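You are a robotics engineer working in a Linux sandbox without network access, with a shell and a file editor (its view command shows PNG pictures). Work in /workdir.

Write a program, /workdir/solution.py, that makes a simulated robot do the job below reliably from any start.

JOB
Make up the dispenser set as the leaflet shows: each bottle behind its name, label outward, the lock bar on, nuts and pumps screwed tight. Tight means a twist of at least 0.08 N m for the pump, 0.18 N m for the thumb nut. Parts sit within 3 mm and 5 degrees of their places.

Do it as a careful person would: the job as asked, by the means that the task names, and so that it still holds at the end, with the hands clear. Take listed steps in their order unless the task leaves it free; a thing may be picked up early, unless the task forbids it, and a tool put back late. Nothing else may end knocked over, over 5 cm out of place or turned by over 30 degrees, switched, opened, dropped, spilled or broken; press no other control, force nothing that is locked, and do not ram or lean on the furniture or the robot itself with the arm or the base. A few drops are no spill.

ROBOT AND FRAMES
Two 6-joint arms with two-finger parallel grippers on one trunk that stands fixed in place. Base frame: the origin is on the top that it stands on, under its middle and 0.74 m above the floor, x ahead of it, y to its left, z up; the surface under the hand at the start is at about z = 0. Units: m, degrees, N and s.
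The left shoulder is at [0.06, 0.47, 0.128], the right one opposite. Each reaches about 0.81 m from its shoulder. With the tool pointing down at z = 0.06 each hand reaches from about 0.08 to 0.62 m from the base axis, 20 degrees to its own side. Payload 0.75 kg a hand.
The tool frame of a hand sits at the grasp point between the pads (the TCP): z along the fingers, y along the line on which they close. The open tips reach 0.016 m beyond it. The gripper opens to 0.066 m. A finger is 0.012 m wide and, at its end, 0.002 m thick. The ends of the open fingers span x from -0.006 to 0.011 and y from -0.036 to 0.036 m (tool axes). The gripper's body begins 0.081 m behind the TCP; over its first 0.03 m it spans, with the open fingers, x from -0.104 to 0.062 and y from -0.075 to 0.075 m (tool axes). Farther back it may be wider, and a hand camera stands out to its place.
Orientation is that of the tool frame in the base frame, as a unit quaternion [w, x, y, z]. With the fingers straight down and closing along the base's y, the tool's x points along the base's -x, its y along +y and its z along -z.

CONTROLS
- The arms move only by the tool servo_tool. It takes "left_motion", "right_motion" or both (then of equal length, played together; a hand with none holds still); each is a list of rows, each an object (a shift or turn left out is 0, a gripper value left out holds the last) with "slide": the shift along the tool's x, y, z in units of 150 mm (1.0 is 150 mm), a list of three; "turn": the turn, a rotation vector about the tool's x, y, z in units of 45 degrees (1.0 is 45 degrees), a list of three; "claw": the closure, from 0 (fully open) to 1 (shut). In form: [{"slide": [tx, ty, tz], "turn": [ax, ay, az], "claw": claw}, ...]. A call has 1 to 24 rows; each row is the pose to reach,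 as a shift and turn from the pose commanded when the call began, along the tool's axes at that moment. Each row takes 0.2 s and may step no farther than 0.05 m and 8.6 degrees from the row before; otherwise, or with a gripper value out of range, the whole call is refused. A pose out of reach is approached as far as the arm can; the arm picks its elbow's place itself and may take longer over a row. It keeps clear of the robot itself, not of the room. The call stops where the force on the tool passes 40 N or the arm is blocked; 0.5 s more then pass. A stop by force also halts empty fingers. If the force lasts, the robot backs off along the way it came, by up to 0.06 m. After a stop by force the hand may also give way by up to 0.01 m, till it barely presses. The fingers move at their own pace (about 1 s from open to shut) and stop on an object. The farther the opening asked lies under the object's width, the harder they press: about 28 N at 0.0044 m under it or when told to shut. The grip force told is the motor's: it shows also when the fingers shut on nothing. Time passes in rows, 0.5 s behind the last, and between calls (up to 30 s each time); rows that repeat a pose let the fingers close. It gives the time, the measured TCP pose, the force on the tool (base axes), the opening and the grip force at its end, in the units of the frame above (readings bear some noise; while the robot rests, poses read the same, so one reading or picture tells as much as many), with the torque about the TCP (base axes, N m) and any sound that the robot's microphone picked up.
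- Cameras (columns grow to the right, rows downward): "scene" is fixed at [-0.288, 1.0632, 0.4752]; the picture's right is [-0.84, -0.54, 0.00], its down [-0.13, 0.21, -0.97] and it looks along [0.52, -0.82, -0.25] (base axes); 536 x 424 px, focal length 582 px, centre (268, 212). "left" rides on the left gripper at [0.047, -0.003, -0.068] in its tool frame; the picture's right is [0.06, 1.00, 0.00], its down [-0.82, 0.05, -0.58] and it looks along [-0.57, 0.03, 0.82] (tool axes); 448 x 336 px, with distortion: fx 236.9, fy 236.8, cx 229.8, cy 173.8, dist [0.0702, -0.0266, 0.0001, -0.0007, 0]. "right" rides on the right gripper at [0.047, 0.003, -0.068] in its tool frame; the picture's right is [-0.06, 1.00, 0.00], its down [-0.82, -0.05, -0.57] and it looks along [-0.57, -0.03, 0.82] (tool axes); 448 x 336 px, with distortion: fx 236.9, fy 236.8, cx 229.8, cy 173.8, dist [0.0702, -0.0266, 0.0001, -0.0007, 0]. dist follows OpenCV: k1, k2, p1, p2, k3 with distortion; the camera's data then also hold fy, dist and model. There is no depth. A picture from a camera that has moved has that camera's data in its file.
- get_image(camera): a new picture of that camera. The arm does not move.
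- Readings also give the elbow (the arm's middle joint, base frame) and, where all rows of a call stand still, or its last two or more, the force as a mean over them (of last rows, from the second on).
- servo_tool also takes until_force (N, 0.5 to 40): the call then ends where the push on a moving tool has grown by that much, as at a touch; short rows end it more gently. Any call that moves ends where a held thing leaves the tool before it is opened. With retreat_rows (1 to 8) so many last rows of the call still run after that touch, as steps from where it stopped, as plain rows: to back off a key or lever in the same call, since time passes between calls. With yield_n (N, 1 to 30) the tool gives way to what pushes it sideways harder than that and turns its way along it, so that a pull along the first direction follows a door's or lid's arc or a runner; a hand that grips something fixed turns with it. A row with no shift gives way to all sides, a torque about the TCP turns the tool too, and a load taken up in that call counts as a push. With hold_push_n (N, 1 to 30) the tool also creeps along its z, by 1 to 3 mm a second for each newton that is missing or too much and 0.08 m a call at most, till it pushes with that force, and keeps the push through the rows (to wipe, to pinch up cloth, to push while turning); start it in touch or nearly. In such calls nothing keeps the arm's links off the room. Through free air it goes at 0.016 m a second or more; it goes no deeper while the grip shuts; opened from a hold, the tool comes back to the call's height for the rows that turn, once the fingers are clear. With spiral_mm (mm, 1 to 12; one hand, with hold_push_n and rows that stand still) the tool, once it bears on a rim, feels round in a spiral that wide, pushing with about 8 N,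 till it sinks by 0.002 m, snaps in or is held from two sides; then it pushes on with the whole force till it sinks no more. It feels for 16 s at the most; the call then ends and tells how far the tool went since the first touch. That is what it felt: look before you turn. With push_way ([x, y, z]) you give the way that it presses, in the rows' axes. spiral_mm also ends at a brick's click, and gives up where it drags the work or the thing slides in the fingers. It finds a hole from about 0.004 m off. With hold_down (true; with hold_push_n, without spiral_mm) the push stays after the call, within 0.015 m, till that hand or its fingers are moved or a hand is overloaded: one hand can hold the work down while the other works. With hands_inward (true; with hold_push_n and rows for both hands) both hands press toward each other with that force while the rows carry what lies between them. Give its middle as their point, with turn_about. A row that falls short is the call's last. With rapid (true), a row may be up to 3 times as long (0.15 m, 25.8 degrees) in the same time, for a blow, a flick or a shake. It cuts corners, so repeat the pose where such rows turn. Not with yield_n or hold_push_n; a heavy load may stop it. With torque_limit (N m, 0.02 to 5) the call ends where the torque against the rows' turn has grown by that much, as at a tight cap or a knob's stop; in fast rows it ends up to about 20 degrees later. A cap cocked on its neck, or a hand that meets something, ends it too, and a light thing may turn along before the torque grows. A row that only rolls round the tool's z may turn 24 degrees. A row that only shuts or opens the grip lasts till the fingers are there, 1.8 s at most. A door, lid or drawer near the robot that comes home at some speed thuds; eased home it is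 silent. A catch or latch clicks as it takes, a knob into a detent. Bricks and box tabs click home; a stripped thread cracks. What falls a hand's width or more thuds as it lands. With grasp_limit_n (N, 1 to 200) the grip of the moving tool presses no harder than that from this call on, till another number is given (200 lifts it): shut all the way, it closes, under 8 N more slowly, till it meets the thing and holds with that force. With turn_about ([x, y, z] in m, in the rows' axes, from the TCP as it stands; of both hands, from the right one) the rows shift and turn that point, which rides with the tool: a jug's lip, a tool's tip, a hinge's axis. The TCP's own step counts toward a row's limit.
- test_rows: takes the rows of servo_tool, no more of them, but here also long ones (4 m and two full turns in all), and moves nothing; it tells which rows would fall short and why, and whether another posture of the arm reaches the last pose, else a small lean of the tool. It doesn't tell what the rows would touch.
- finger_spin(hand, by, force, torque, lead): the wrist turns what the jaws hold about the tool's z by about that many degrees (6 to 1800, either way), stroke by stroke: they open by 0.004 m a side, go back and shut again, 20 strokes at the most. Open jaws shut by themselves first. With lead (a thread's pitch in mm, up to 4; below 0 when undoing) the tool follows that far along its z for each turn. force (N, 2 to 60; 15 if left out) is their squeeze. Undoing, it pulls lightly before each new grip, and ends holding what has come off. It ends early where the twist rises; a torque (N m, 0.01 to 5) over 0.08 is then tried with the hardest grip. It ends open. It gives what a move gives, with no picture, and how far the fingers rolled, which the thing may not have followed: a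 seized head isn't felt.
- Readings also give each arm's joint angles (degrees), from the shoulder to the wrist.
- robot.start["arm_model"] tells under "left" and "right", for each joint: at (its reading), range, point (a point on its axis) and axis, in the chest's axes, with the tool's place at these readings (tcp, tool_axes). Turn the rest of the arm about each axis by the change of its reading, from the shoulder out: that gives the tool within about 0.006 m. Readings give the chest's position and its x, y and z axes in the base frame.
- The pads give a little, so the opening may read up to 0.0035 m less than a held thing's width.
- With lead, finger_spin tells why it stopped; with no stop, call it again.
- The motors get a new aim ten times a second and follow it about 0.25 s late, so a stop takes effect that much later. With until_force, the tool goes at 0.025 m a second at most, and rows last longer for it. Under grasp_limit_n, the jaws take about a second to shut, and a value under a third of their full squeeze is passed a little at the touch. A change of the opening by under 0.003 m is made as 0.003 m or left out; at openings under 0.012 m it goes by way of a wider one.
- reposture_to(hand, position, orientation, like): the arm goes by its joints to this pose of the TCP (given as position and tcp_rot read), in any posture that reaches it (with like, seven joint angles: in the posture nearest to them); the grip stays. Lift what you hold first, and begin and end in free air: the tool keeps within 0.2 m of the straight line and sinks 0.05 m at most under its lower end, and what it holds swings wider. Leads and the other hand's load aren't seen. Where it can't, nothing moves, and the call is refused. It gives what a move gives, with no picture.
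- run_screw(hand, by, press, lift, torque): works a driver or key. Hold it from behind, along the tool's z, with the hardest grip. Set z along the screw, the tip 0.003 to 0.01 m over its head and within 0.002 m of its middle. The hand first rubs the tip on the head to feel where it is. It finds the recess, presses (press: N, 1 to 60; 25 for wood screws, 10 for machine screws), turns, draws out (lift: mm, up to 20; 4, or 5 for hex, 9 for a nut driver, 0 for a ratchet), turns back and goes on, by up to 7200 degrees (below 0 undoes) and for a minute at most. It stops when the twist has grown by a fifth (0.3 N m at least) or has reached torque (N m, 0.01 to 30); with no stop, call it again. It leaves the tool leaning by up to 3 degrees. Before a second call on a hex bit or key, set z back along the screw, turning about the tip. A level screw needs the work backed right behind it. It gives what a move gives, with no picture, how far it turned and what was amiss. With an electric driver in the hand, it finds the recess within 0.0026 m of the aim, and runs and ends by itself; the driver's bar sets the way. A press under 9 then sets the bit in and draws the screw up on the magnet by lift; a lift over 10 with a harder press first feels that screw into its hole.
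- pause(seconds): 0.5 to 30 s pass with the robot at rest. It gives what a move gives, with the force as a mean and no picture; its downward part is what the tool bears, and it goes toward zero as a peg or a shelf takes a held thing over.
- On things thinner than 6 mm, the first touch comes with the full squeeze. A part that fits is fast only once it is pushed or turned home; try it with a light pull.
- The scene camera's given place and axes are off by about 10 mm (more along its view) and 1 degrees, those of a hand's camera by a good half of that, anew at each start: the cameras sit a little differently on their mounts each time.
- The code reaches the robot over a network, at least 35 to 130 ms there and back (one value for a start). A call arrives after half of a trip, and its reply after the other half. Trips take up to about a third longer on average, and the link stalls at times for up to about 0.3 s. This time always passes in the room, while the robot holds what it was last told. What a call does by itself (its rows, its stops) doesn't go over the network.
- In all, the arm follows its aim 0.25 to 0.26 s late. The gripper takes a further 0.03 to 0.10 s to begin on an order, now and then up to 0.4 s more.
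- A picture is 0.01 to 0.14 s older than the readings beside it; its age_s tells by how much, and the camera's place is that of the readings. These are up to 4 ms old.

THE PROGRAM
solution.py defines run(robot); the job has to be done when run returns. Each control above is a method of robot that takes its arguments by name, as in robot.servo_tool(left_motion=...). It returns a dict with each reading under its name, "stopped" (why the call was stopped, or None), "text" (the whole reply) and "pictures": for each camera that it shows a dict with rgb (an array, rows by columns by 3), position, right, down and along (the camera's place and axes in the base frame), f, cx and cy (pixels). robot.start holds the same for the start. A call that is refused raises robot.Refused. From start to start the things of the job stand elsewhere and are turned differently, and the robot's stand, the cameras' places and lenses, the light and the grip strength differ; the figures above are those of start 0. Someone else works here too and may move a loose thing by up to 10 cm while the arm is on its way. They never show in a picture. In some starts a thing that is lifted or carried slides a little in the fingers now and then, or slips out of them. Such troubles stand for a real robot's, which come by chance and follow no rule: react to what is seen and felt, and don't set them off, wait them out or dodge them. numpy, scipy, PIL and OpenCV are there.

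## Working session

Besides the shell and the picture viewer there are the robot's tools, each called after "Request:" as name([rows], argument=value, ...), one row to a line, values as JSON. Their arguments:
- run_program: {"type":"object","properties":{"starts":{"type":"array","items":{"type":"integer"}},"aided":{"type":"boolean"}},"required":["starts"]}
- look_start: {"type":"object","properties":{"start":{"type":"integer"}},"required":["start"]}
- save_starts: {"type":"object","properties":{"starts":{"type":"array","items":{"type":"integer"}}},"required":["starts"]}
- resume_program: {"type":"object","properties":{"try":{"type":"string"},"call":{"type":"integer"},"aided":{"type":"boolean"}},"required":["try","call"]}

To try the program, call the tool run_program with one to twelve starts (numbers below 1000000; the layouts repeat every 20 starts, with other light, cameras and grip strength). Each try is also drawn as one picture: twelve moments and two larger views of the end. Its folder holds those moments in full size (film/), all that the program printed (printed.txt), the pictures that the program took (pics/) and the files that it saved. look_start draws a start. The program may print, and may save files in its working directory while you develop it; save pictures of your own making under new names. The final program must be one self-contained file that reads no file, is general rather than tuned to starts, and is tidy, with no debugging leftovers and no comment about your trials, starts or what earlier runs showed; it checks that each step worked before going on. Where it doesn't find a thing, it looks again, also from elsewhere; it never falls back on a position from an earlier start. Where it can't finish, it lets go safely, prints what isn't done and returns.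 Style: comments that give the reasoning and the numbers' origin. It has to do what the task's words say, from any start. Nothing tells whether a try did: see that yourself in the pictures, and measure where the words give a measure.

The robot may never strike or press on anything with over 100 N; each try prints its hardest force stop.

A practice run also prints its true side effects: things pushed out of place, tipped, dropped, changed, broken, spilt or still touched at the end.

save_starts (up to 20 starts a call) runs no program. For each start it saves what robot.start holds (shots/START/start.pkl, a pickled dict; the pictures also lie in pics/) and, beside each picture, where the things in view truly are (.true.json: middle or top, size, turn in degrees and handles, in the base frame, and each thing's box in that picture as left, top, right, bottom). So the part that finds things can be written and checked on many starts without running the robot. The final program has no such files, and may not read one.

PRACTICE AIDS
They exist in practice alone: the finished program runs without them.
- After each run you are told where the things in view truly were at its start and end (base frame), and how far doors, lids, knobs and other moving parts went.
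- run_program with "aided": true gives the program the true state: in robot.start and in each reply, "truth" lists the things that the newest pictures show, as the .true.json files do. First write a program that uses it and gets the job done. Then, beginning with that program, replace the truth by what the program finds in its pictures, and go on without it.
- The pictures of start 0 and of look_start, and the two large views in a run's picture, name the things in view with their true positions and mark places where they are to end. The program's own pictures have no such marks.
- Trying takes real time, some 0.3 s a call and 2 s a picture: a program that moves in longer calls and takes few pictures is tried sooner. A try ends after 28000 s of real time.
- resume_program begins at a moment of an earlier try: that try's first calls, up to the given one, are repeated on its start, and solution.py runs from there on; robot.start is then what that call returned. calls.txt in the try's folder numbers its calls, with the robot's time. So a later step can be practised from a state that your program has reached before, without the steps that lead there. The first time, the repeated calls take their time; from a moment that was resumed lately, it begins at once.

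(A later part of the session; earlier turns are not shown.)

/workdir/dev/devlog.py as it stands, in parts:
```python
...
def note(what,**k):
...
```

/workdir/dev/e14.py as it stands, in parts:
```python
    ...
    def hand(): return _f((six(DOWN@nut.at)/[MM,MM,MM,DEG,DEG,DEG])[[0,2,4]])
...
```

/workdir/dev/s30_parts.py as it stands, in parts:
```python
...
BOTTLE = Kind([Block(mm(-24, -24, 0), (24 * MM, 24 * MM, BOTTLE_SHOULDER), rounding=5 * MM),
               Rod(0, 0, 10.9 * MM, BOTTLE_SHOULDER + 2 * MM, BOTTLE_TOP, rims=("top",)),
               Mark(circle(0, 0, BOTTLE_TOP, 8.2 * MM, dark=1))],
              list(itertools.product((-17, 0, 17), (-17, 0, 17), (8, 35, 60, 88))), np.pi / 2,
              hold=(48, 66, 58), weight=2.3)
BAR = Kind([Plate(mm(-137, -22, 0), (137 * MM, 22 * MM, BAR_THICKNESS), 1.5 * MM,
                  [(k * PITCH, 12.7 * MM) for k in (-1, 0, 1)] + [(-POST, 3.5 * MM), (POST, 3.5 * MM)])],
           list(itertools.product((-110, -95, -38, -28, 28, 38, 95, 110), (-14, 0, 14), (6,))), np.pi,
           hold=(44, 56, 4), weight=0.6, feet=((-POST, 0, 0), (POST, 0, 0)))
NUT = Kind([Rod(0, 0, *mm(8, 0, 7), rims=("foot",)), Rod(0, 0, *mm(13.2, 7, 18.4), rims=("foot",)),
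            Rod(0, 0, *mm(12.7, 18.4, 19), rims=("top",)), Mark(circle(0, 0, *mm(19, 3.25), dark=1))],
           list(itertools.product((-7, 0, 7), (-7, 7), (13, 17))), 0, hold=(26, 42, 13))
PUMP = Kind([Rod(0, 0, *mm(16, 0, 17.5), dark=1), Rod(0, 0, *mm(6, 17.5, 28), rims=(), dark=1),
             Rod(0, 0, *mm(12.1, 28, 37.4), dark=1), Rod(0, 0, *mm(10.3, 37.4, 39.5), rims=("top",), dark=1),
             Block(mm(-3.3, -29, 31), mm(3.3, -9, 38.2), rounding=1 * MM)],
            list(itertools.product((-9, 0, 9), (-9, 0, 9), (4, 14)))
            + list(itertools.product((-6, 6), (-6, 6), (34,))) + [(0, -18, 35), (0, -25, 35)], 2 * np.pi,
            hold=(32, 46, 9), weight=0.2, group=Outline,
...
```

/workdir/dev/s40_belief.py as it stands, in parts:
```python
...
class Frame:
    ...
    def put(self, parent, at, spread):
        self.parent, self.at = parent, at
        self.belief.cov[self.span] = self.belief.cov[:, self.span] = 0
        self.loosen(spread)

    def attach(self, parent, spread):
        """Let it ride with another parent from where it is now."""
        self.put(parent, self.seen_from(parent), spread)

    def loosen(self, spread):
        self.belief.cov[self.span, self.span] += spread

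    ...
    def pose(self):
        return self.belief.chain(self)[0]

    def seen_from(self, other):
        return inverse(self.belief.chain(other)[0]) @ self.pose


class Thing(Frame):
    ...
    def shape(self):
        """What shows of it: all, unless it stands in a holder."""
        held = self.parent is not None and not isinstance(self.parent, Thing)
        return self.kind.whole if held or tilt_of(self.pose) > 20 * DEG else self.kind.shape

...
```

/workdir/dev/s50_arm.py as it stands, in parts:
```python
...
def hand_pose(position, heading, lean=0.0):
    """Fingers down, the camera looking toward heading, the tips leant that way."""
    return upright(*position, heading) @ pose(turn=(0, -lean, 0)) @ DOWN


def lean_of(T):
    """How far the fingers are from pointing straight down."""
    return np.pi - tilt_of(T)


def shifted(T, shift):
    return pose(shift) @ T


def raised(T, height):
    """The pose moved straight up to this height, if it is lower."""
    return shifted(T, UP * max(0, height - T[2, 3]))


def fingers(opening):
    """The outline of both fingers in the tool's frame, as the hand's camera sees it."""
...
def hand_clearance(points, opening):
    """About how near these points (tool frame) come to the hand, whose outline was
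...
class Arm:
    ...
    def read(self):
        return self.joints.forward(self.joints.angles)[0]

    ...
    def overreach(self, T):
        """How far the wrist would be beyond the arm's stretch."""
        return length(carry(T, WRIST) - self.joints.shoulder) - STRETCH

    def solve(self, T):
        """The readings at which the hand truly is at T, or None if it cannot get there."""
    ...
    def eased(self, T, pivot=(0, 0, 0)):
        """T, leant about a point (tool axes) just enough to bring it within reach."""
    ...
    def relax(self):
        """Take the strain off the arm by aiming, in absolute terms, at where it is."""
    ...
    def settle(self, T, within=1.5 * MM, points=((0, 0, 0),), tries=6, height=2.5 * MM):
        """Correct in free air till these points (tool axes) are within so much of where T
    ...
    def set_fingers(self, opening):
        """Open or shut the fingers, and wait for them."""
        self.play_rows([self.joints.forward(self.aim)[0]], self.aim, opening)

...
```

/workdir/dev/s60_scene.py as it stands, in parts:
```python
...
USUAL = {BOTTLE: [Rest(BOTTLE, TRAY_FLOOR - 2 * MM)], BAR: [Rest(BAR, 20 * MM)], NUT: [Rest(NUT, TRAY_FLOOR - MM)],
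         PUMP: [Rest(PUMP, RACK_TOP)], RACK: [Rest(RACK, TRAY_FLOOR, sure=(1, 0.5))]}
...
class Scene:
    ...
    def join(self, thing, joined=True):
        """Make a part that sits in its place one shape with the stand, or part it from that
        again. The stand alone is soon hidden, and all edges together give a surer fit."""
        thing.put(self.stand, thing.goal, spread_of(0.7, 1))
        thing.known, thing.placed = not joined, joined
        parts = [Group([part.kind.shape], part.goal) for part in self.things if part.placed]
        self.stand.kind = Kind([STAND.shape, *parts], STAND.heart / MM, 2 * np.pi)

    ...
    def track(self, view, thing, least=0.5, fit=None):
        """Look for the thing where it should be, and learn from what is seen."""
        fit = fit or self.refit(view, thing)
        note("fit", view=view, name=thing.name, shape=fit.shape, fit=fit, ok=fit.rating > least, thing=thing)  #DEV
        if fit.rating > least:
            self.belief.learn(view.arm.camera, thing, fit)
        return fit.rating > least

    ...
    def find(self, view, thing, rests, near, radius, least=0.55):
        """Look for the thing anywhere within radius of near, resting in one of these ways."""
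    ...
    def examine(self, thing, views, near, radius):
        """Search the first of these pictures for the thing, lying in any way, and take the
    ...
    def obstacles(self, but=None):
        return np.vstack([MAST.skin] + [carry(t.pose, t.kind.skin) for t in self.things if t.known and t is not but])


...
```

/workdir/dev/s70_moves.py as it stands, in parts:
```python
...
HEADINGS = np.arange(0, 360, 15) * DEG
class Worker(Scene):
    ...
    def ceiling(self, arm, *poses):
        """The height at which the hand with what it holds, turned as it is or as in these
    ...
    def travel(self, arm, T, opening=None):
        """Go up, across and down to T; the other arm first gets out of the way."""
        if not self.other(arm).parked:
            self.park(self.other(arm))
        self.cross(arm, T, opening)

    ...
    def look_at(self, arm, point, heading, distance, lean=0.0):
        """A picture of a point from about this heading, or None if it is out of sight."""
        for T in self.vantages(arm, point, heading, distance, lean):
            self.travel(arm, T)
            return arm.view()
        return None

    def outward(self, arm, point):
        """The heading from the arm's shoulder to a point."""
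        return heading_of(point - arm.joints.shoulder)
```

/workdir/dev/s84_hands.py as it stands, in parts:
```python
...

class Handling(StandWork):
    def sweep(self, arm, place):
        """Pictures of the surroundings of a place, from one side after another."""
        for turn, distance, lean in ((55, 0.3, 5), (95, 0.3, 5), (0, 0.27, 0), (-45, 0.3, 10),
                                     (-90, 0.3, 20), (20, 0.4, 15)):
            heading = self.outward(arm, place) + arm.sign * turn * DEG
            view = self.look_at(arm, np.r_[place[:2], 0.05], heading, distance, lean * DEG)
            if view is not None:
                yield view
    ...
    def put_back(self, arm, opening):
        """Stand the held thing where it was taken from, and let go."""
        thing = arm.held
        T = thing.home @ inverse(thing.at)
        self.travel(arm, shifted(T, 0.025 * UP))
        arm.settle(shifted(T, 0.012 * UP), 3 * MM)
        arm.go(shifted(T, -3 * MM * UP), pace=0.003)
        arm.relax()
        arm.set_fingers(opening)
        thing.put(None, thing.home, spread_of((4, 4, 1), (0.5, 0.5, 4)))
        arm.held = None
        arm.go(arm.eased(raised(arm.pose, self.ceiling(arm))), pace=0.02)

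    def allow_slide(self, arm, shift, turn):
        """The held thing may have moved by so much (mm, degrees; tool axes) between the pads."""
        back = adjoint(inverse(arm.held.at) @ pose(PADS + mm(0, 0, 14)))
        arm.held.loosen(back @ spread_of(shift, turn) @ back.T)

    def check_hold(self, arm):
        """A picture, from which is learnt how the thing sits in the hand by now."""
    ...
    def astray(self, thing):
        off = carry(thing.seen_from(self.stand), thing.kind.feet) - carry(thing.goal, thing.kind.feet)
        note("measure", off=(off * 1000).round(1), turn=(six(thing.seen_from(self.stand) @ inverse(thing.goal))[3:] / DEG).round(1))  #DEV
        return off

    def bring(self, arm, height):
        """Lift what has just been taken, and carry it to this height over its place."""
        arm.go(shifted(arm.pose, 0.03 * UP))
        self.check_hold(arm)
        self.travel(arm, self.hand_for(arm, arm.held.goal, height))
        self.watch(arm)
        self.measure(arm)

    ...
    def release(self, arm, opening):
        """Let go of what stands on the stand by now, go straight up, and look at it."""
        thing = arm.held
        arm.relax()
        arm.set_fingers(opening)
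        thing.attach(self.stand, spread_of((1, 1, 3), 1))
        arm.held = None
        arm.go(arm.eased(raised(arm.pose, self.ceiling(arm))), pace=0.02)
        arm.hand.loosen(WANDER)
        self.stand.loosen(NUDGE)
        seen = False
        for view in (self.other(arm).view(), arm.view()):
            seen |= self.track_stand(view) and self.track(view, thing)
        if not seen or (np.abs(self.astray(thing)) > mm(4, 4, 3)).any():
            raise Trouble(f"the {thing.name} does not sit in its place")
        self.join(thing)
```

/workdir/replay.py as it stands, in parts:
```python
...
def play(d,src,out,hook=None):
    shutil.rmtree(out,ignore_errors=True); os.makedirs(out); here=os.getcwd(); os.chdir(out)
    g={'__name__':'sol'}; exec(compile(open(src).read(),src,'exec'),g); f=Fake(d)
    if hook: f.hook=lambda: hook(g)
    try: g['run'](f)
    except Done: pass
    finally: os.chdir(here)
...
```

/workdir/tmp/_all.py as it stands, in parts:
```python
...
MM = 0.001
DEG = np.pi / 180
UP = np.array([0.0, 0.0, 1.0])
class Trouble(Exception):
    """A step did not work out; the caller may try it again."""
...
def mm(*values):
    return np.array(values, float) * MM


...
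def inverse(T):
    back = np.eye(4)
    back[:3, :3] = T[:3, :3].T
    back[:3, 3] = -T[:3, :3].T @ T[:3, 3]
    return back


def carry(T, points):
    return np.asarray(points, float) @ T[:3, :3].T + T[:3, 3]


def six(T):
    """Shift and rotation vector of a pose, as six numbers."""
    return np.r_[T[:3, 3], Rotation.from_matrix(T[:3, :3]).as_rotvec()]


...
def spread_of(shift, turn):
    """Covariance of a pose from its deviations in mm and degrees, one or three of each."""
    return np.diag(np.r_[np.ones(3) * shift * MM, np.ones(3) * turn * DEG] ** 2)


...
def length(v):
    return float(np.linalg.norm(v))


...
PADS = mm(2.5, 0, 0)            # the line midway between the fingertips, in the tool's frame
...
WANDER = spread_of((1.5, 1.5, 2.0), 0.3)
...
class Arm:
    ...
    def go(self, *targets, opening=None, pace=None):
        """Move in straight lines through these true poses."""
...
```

```bash
cd /workdir; cat > dev/s82_search.py <<'E'


# ---------------------------------------------------------------- finding parts

# The two trays lie one before each arm.
TRAYS = {"left": np.array([0.36, 0.31, 0]), "right": np.array([0.36, -0.24, 0])}
# The part of the top that the arms can work on, in patches that fit in a picture.
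PATCHES = [np.array([x, y, 0]) for x in (0.14, 0.3, 0.46) for y in (-0.42, -0.27, -0.11, 0.11, 0.27, 0.42)]


class Searching(StandWork):
    def survey(self, arm, wanted, company):
        """Look over the arm's tray, from one side after another, for the wanted part and
        those that stand near it. Returns the last picture that showed the wanted one."""
        place, shown = wanted.middle if wanted.known else TRAYS[arm.side], None
        missing = [thing for thing in company if thing.parent is None and not thing.touched]
        for count, (turn, distance, lean) in enumerate(((55, 0.3, 5), (95, 0.3, 5), (0, 0.27, 0),
                                                        (-45, 0.3, 10), (-90, 0.3, 20), (20, 0.4, 15))):
            heading = self.outward(arm, place) + arm.sign * turn * DEG
            view = self.look_at(arm, np.r_[place[:2], 0.05], heading, distance, lean * DEG)
            if view is not None:
                missing = [thing for thing in missing if not self.sight(view, thing, place, 0.2)]
            if not missing or wanted not in missing and count >= 3:
                return True
        return False

    def sight(self, view, thing, place, radius):
        """See the thing where it was, or else search the picture for it."""
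        return (thing.known and self.track(view, thing, 0.45)
                or self.find(view, thing, USUAL[thing.kind], place, radius, 0.48))

    def peer(self, point, turn, distance):
        """A picture of a point, by the arm on its side if it can, from so many degrees round."""
        for arm in sorted(self.arms, key=lambda arm: -arm.sign * point[1]):
            view = self.look_at(arm, point, self.outward(arm, point) + arm.sign * turn * DEG, distance, 12 * DEG)
            if view is not None:
                return view
        raise Trouble(f"neither hand can look at {point.round(2)}")

    def hunt(self, thing, last):
        """Find a part that may have fallen, looking first where it was last. One picture
        leaves it open how it lies, so a find has to be borne out from close by."""
        last = np.clip(last, (0.1, -0.45, 0), (0.5, 0.45, 0))
        patches = sorted(PATCHES, key=lambda patch: length(patch - last))
        thing.known, thing.touched = False, True
        for turn, place in [(0, last), (70, last), *itertools.product((0, 70), patches)]:
            views = [self.peer(place, turn, 0.3)]
            agreeing = self.examine(thing, views, place, 0.13)
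            for turn in (65, -45, 10):
                if not agreeing:
                    break
                thing.known = True
                views.insert(0, self.peer(thing.middle, turn, 0.14 + 0.6 * thing.kind.size))
                agreeing = self.examine(thing, views, thing.middle, 0.04)
                if agreeing >= 2 and len(views) >= 3:
                    thing.known = True
                    return note("hunted", name=thing.name, at=thing.pose)  #DEV
                    return
        raise Trouble(f"the {thing.name} was not found")

    def locate(self, arm, thing, company):
        """Find a part on this arm's tray, or else wherever it has got to."""
        if thing.touched:
            self.hunt(thing, thing.middle)
        elif not self.survey(arm, thing, company):
            self.hunt(thing, thing.middle if thing.known else TRAYS[arm.side])
E
python3 - <<'E'
s=open('/workdir/dev/s82_search.py').read()
s=s.replace("""those that stand near it. Returns the last picture that showed the wanted one.\"\"\"
        place, shown = wanted.middle if wanted.known else TRAYS[arm.side], None""","""those that stand near it. Tells whether the wanted one was seen.\"\"\"
        place = wanted.middle if wanted.known else TRAYS[arm.side]""")
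open('/workdir/dev/s82_search.py','w').write(s)
s=open('/workdir/dev/s84_hands.py').read()
i=s.index('class Handling'); j=s.index('    def allow_slide')
s=s[:i]+'''class Handling(Searching):
    def room(self, thing, at, grip):
        """How much room the open hand has on its way to this grip, with the thing at a pose."""
        T, kind = at @ grip, thing.kind
        tips = TIPS * (1, kind.opening / 2 / MM, 1)
        # The tips may come down flush with the thing's foot; the body has to pass a tray's rim.
        gap = min(carry(T, tips)[:, 2].min() - carry(at, kind.shape.skin)[:, 2].min() + 4 * MM,
                  carry(T, CORNERS)[:, 2].min() - 15 * MM,
                  hand_clearance(carry(inverse(grip), kind.skin), kind.opening) + 4 * MM)
        if gap < 0:
            return -1.0
        others = carry(inverse(T), self.obstacles(thing))
        return min(gap, *(hand_clearance(others + (0, 0, way), kind.opening) for way in (0, 0.04, 0.08)))

    def reaches(self, arm, T):
        """Whether the arm gets to T from above, with 6 degrees of roll in hand for corrections."""
        way_in = T @ pose((0, 0, -0.08))
        return all(arm.solve(P) is not None for P in (T @ pose(turn=(0, 0, -6 * DEG)), T @ pose(turn=(0, 0, 6 * DEG)),
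                                                      arm.eased(way_in), arm.eased(raised(way_in, 0.24))))

    def choose_grip(self, thing, arms, grips):
        """The first arm and grip with which the thing can be taken and brought to its goal."""
        goal = self.stand.pose @ thing.goal
        for arm, grip in itertools.product(arms, grips):
            if (lean_of(thing.pose @ grip) < 35 * DEG and self.room(thing, thing.pose, grip) > 2 * MM
                    and self.reaches(arm, thing.pose @ grip) and self.reaches(arm, arm.eased(goal @ grip))):
                return arm, grip
        return None

    def grasp(self, arm, thing):
        """Shut the fingers; the pads' give makes them read up to 3.5 mm less than the width."""
        arm.set_fingers(0)
        note("gripped", opening=arm.opening, squeeze=arm.squeeze)  #DEV
        if not -4.5 * MM < arm.opening - thing.kind.width < 2 * MM:
            raise Trouble(f"the fingers missed the {thing.name}")

    def pick(self, arm, thing, grip):
        """Take the thing with the hand at grip in its frame, looking twice on the way in."""
        def short_by(way):
            return arm.eased(thing.pose @ grip @ pose((0, 0, -way)))

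        slanting = lean_of(short_by(0)) > 10 * DEG
        above = short_by(0.08) if slanting else arm.eased(raised(short_by(0), self.ceiling(arm)))
        self.travel(arm, above, thing.kind.opening)
        for way in (0.03, 0):
            if not self.track(arm.view(), thing, 0.35):
                raise Trouble(f"the {thing.name} is no longer where it was seen")
            arm.go(short_by(way), pace=0.02)
        if not thing.touched:
            thing.home, thing.touched = thing.pose, True
        # Small parts are aimed at more finely, as they have to go onto a thread.
        arm.settle(short_by(0), (1.2 if thing.kind.width < 0.04 else 2) * MM)
        self.grasp(arm, thing)
        # The fingers centre the thing between them.
        at = thing.seen_from(arm.hand)
        at[1, 3] -= carry(at @ grip, PINCH)[1]
        thing.put(arm.hand, at, 0)
        arm.held, arm.grasp = thing, arm.opening
        self.allow_slide(arm, (1.5, 0.5, 1.5), (4, 6, 4) if slanting else (1.5, 1.5, 2))

    def lift(self, arm, height=0.03):
        arm.go(arm.eased(shifted(arm.pose, height * UP), carry(arm.held.at, (0, 0, -height))), pace=0.012)
        self.check_hold(arm)

    def set_down(self, arm, at):
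        """Put the held thing down at a pose, let go, and draw the hand back."""
        thing = arm.held
        self.travel(arm, shifted(at, 0.03 * UP) @ inverse(thing.at))
        self.check_hold(arm)
        arm.settle(shifted(at, 0.012 * UP) @ inverse(thing.at), 3 * MM)
        arm.go(shifted(at, -4 * MM * UP) @ inverse(thing.at), pace=0.003)
        self.open_hand(arm, None, thing.kind.opening)
        thing.put(None, at, spread_of((4, 4, 1), 4))

    def open_hand(self, arm, parent, opening):
        """Leave the held thing to ride with another frame, and back away along the fingers."""
        arm.relax()
        arm.set_fingers(opening)
        arm.held.attach(parent, spread_of((1, 1, 3), 1))
        arm.held = None
        self.withdraw(arm)

    def withdraw(self, arm):
        back = [arm.pose @ pose((0, 0, -0.06))] if lean_of(arm.pose) > 10 * DEG and not arm.held else []
        arm.go(*map(arm.eased, back + [raised((back or [arm.pose])[0], self.ceiling(arm))]), pace=0.02)

'''+s[j:]
s=s.replace('''        arm.go(shifted(arm.pose, 0.03 * UP))
        self.check_hold(arm)
        self.travel(arm, self.hand_for''','''        self.lift(arm)
        self.travel(arm, self.hand_for''')
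s=s.replace('''        arm.relax()
        arm.set_fingers(opening)
        thing.attach(self.stand, spread_of((1, 1, 3), 1))
        arm.held = None
        arm.go(arm.eased(raised(arm.pose, self.ceiling(arm))), pace=0.02)
        arm.hand.loosen(WANDER)
''','''        self.open_hand(arm, self.stand, opening)
        arm.hand.loosen(WANDER)
''')
s=s.replace('''        if not seen or (np.abs(self.astray(thing)) > mm(4, 4, 3)).any():
            raise Trouble(f"the {thing.name} does not sit in its place")
        self.join(thing)
''','''        if not seen or not self.sits(thing):
            raise Trouble(f"the {thing.name} does not sit in its place")
        self.join(thing)

    def sits(self, thing):
        """Whether a bottle or the bar is in its place; pockets and studs leave it under 1 mm of play."""
        turned = six(inverse(thing.goal) @ thing.seen_from(self.stand))[3:]
        return (np.abs(self.astray(thing)) < mm(4, 4, 3)).all() and length(turned) < 6 * DEG
''')
s=s.replace("carry(arm.held.at) @ pose(PADS + mm(0, 0, 14))","XX")
open('/workdir/dev/s84_hands.py','w').write(s)
E
cat > dev/s85_salvage.py <<'E'


# ---------------------------------------------------------------- fallen parts
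# A part on its side is taken with the hand slanting one way, and stood up with the
# hand slanting the other way. One that is upside down is first laid on its side.

# With the fingers near the top, the gripper's body and its camera limit the lean.
LEANS = -32 * DEG, 50 * DEG


class Salvage(Handling):
    def __init__(self, robot):
        super().__init__(robot)
        self.dice = np.random.default_rng(0)

    def slanting_grips(self, thing):
        """The ways to take a part as it lies, the best first: arm, grip, and the grip's lean on the part."""
        kind, found = thing.kind, []
        sides = {BOTTLE: HEADINGS[::6], BAR: HEADINGS[::12]}.get(kind, HEADINGS)
        for x, side, lean in itertools.product(BAR_GRIPS if kind is BAR else [0], sides, np.arange(-175, 180, 10) * DEG):
            grip = hand_pose((x, 0, kind.waist), side, lean) @ pose(-PINCH)
            T = thing.pose @ grip
            if lean_of(T) < 56 * DEG and abs(T[2, 1]) < 0.5:
                room = self.room(thing, thing.pose, grip)
                # A little chance makes a second try go differently from a failed one.
                merit = min(room, 8 * MM) - 6 * MM * abs(T[2, 1]) + 1 * MM * self.dice.random()
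                found += [(merit, arm, grip, lean) for arm in self.arms if room > -2 * MM and self.reaches(arm, T)]
        return [way[1:] for way in sorted(found, key=lambda way: -way[0])]

    def free_spots(self, thing):
        """Places to leave a part at, the roomiest first: on the bare top in the left arm's
        reach, and where a bottle or nut came from."""
        spots = [np.array([x, y, 0]) for x in np.arange(0.14, 0.47, 0.04) for y in np.arange(0.02, 0.19, 0.02)]
        spots = [spot for spot in spots if self.left.overreach(hand_pose(spot + 0.1 * UP, 0)) < -0.02]
        others = self.obstacles(thing)[:, :2]

        def gap(points, spot):
            return np.linalg.norm(points - spot[:2], axis=1).min(initial=1.0)

        spots.sort(key=lambda spot: -min(gap(others, spot), 2 * gap(self.trays[:, :2], spot)))
        home = [thing.home[:3, 3]] if thing.home is not None and thing.kind in (BOTTLE, NUT) else []
        return [spot for spot in home + spots[:12:2] if gap(others, spot) > thing.kind.size / 4]

    def placings(self, thing, grip, lean, upright):
        """Poses in which a part so held can be left, upright or on its side."""
        if thing.kind is BAR:
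            return [thing.home @ upright_turn for upright_turn in (np.eye(4), pose(turn=(0, 0, np.pi)))] if upright else []
        if thing.kind is PUMP and upright:
            neck = self.stand.pose @ shifted(thing.goal, PUMP_RIM * UP)
            return [neck @ pose(turn=yaw * UP) for yaw in HEADINGS] if abs(lean) < 66 * DEG else []
        wanted = lean if upright else lean - np.sign(lean) * 90 * DEG
        # A nut rights itself from 35 degrees, so it may be let go before it is quite round.
        if abs(wanted - np.clip(wanted, *LEANS)) > (24 if thing.kind is NUT else 0) * DEG + (
                14 * DEG if thing.kind is BOTTLE and upright else 0):
            return []
        poses = []
        for spot, heading in itertools.product(self.spots, HEADINGS[::2]):
            at = hand_pose((0, 0, 0), heading, np.clip(wanted, *LEANS) if thing.kind is NUT else wanted) @ inverse(grip)
            skin = carry(at, thing.kind.skin)
            # Laid across the arm's line, it can be taken again from either end.
            if upright or abs(np.sin(heading - self.outward(self.left, spot))) > 0.7:
                poses.append(shifted(at, spot - np.r_[skin.mean(0)[:2], skin[:, 2].min()]))
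        return poses

    def salvage(self, thing):
        """Move a part that cannot be taken as usual to where it can."""
        ways, self.spots = self.slanting_grips(thing), self.free_spots(thing)
        for upright, (arm, grip, lean) in itertools.product((True, False), ways):
            for at in self.placings(thing, grip, lean, upright):
                if self.reaches(arm, at @ grip) and self.room(thing, at, grip) > 3 * MM:
                    note("salvage", side=arm.side, lean=float(lean / DEG), hand=thing.pose @ grip, to=at, then=at @ grip, room=self.room(thing, thing.pose, grip), ways=len(ways))  #DEV
                    self.pick(arm, thing, grip)
                    self.lift(arm)
                    if thing.kind is PUMP and upright:
                        return self.leave_in_neck(arm, at)
                    return self.set_down(arm, at)
        raise Trouble(f"there is no way to take the {thing.name}")
E
```

```text
(no output)
```

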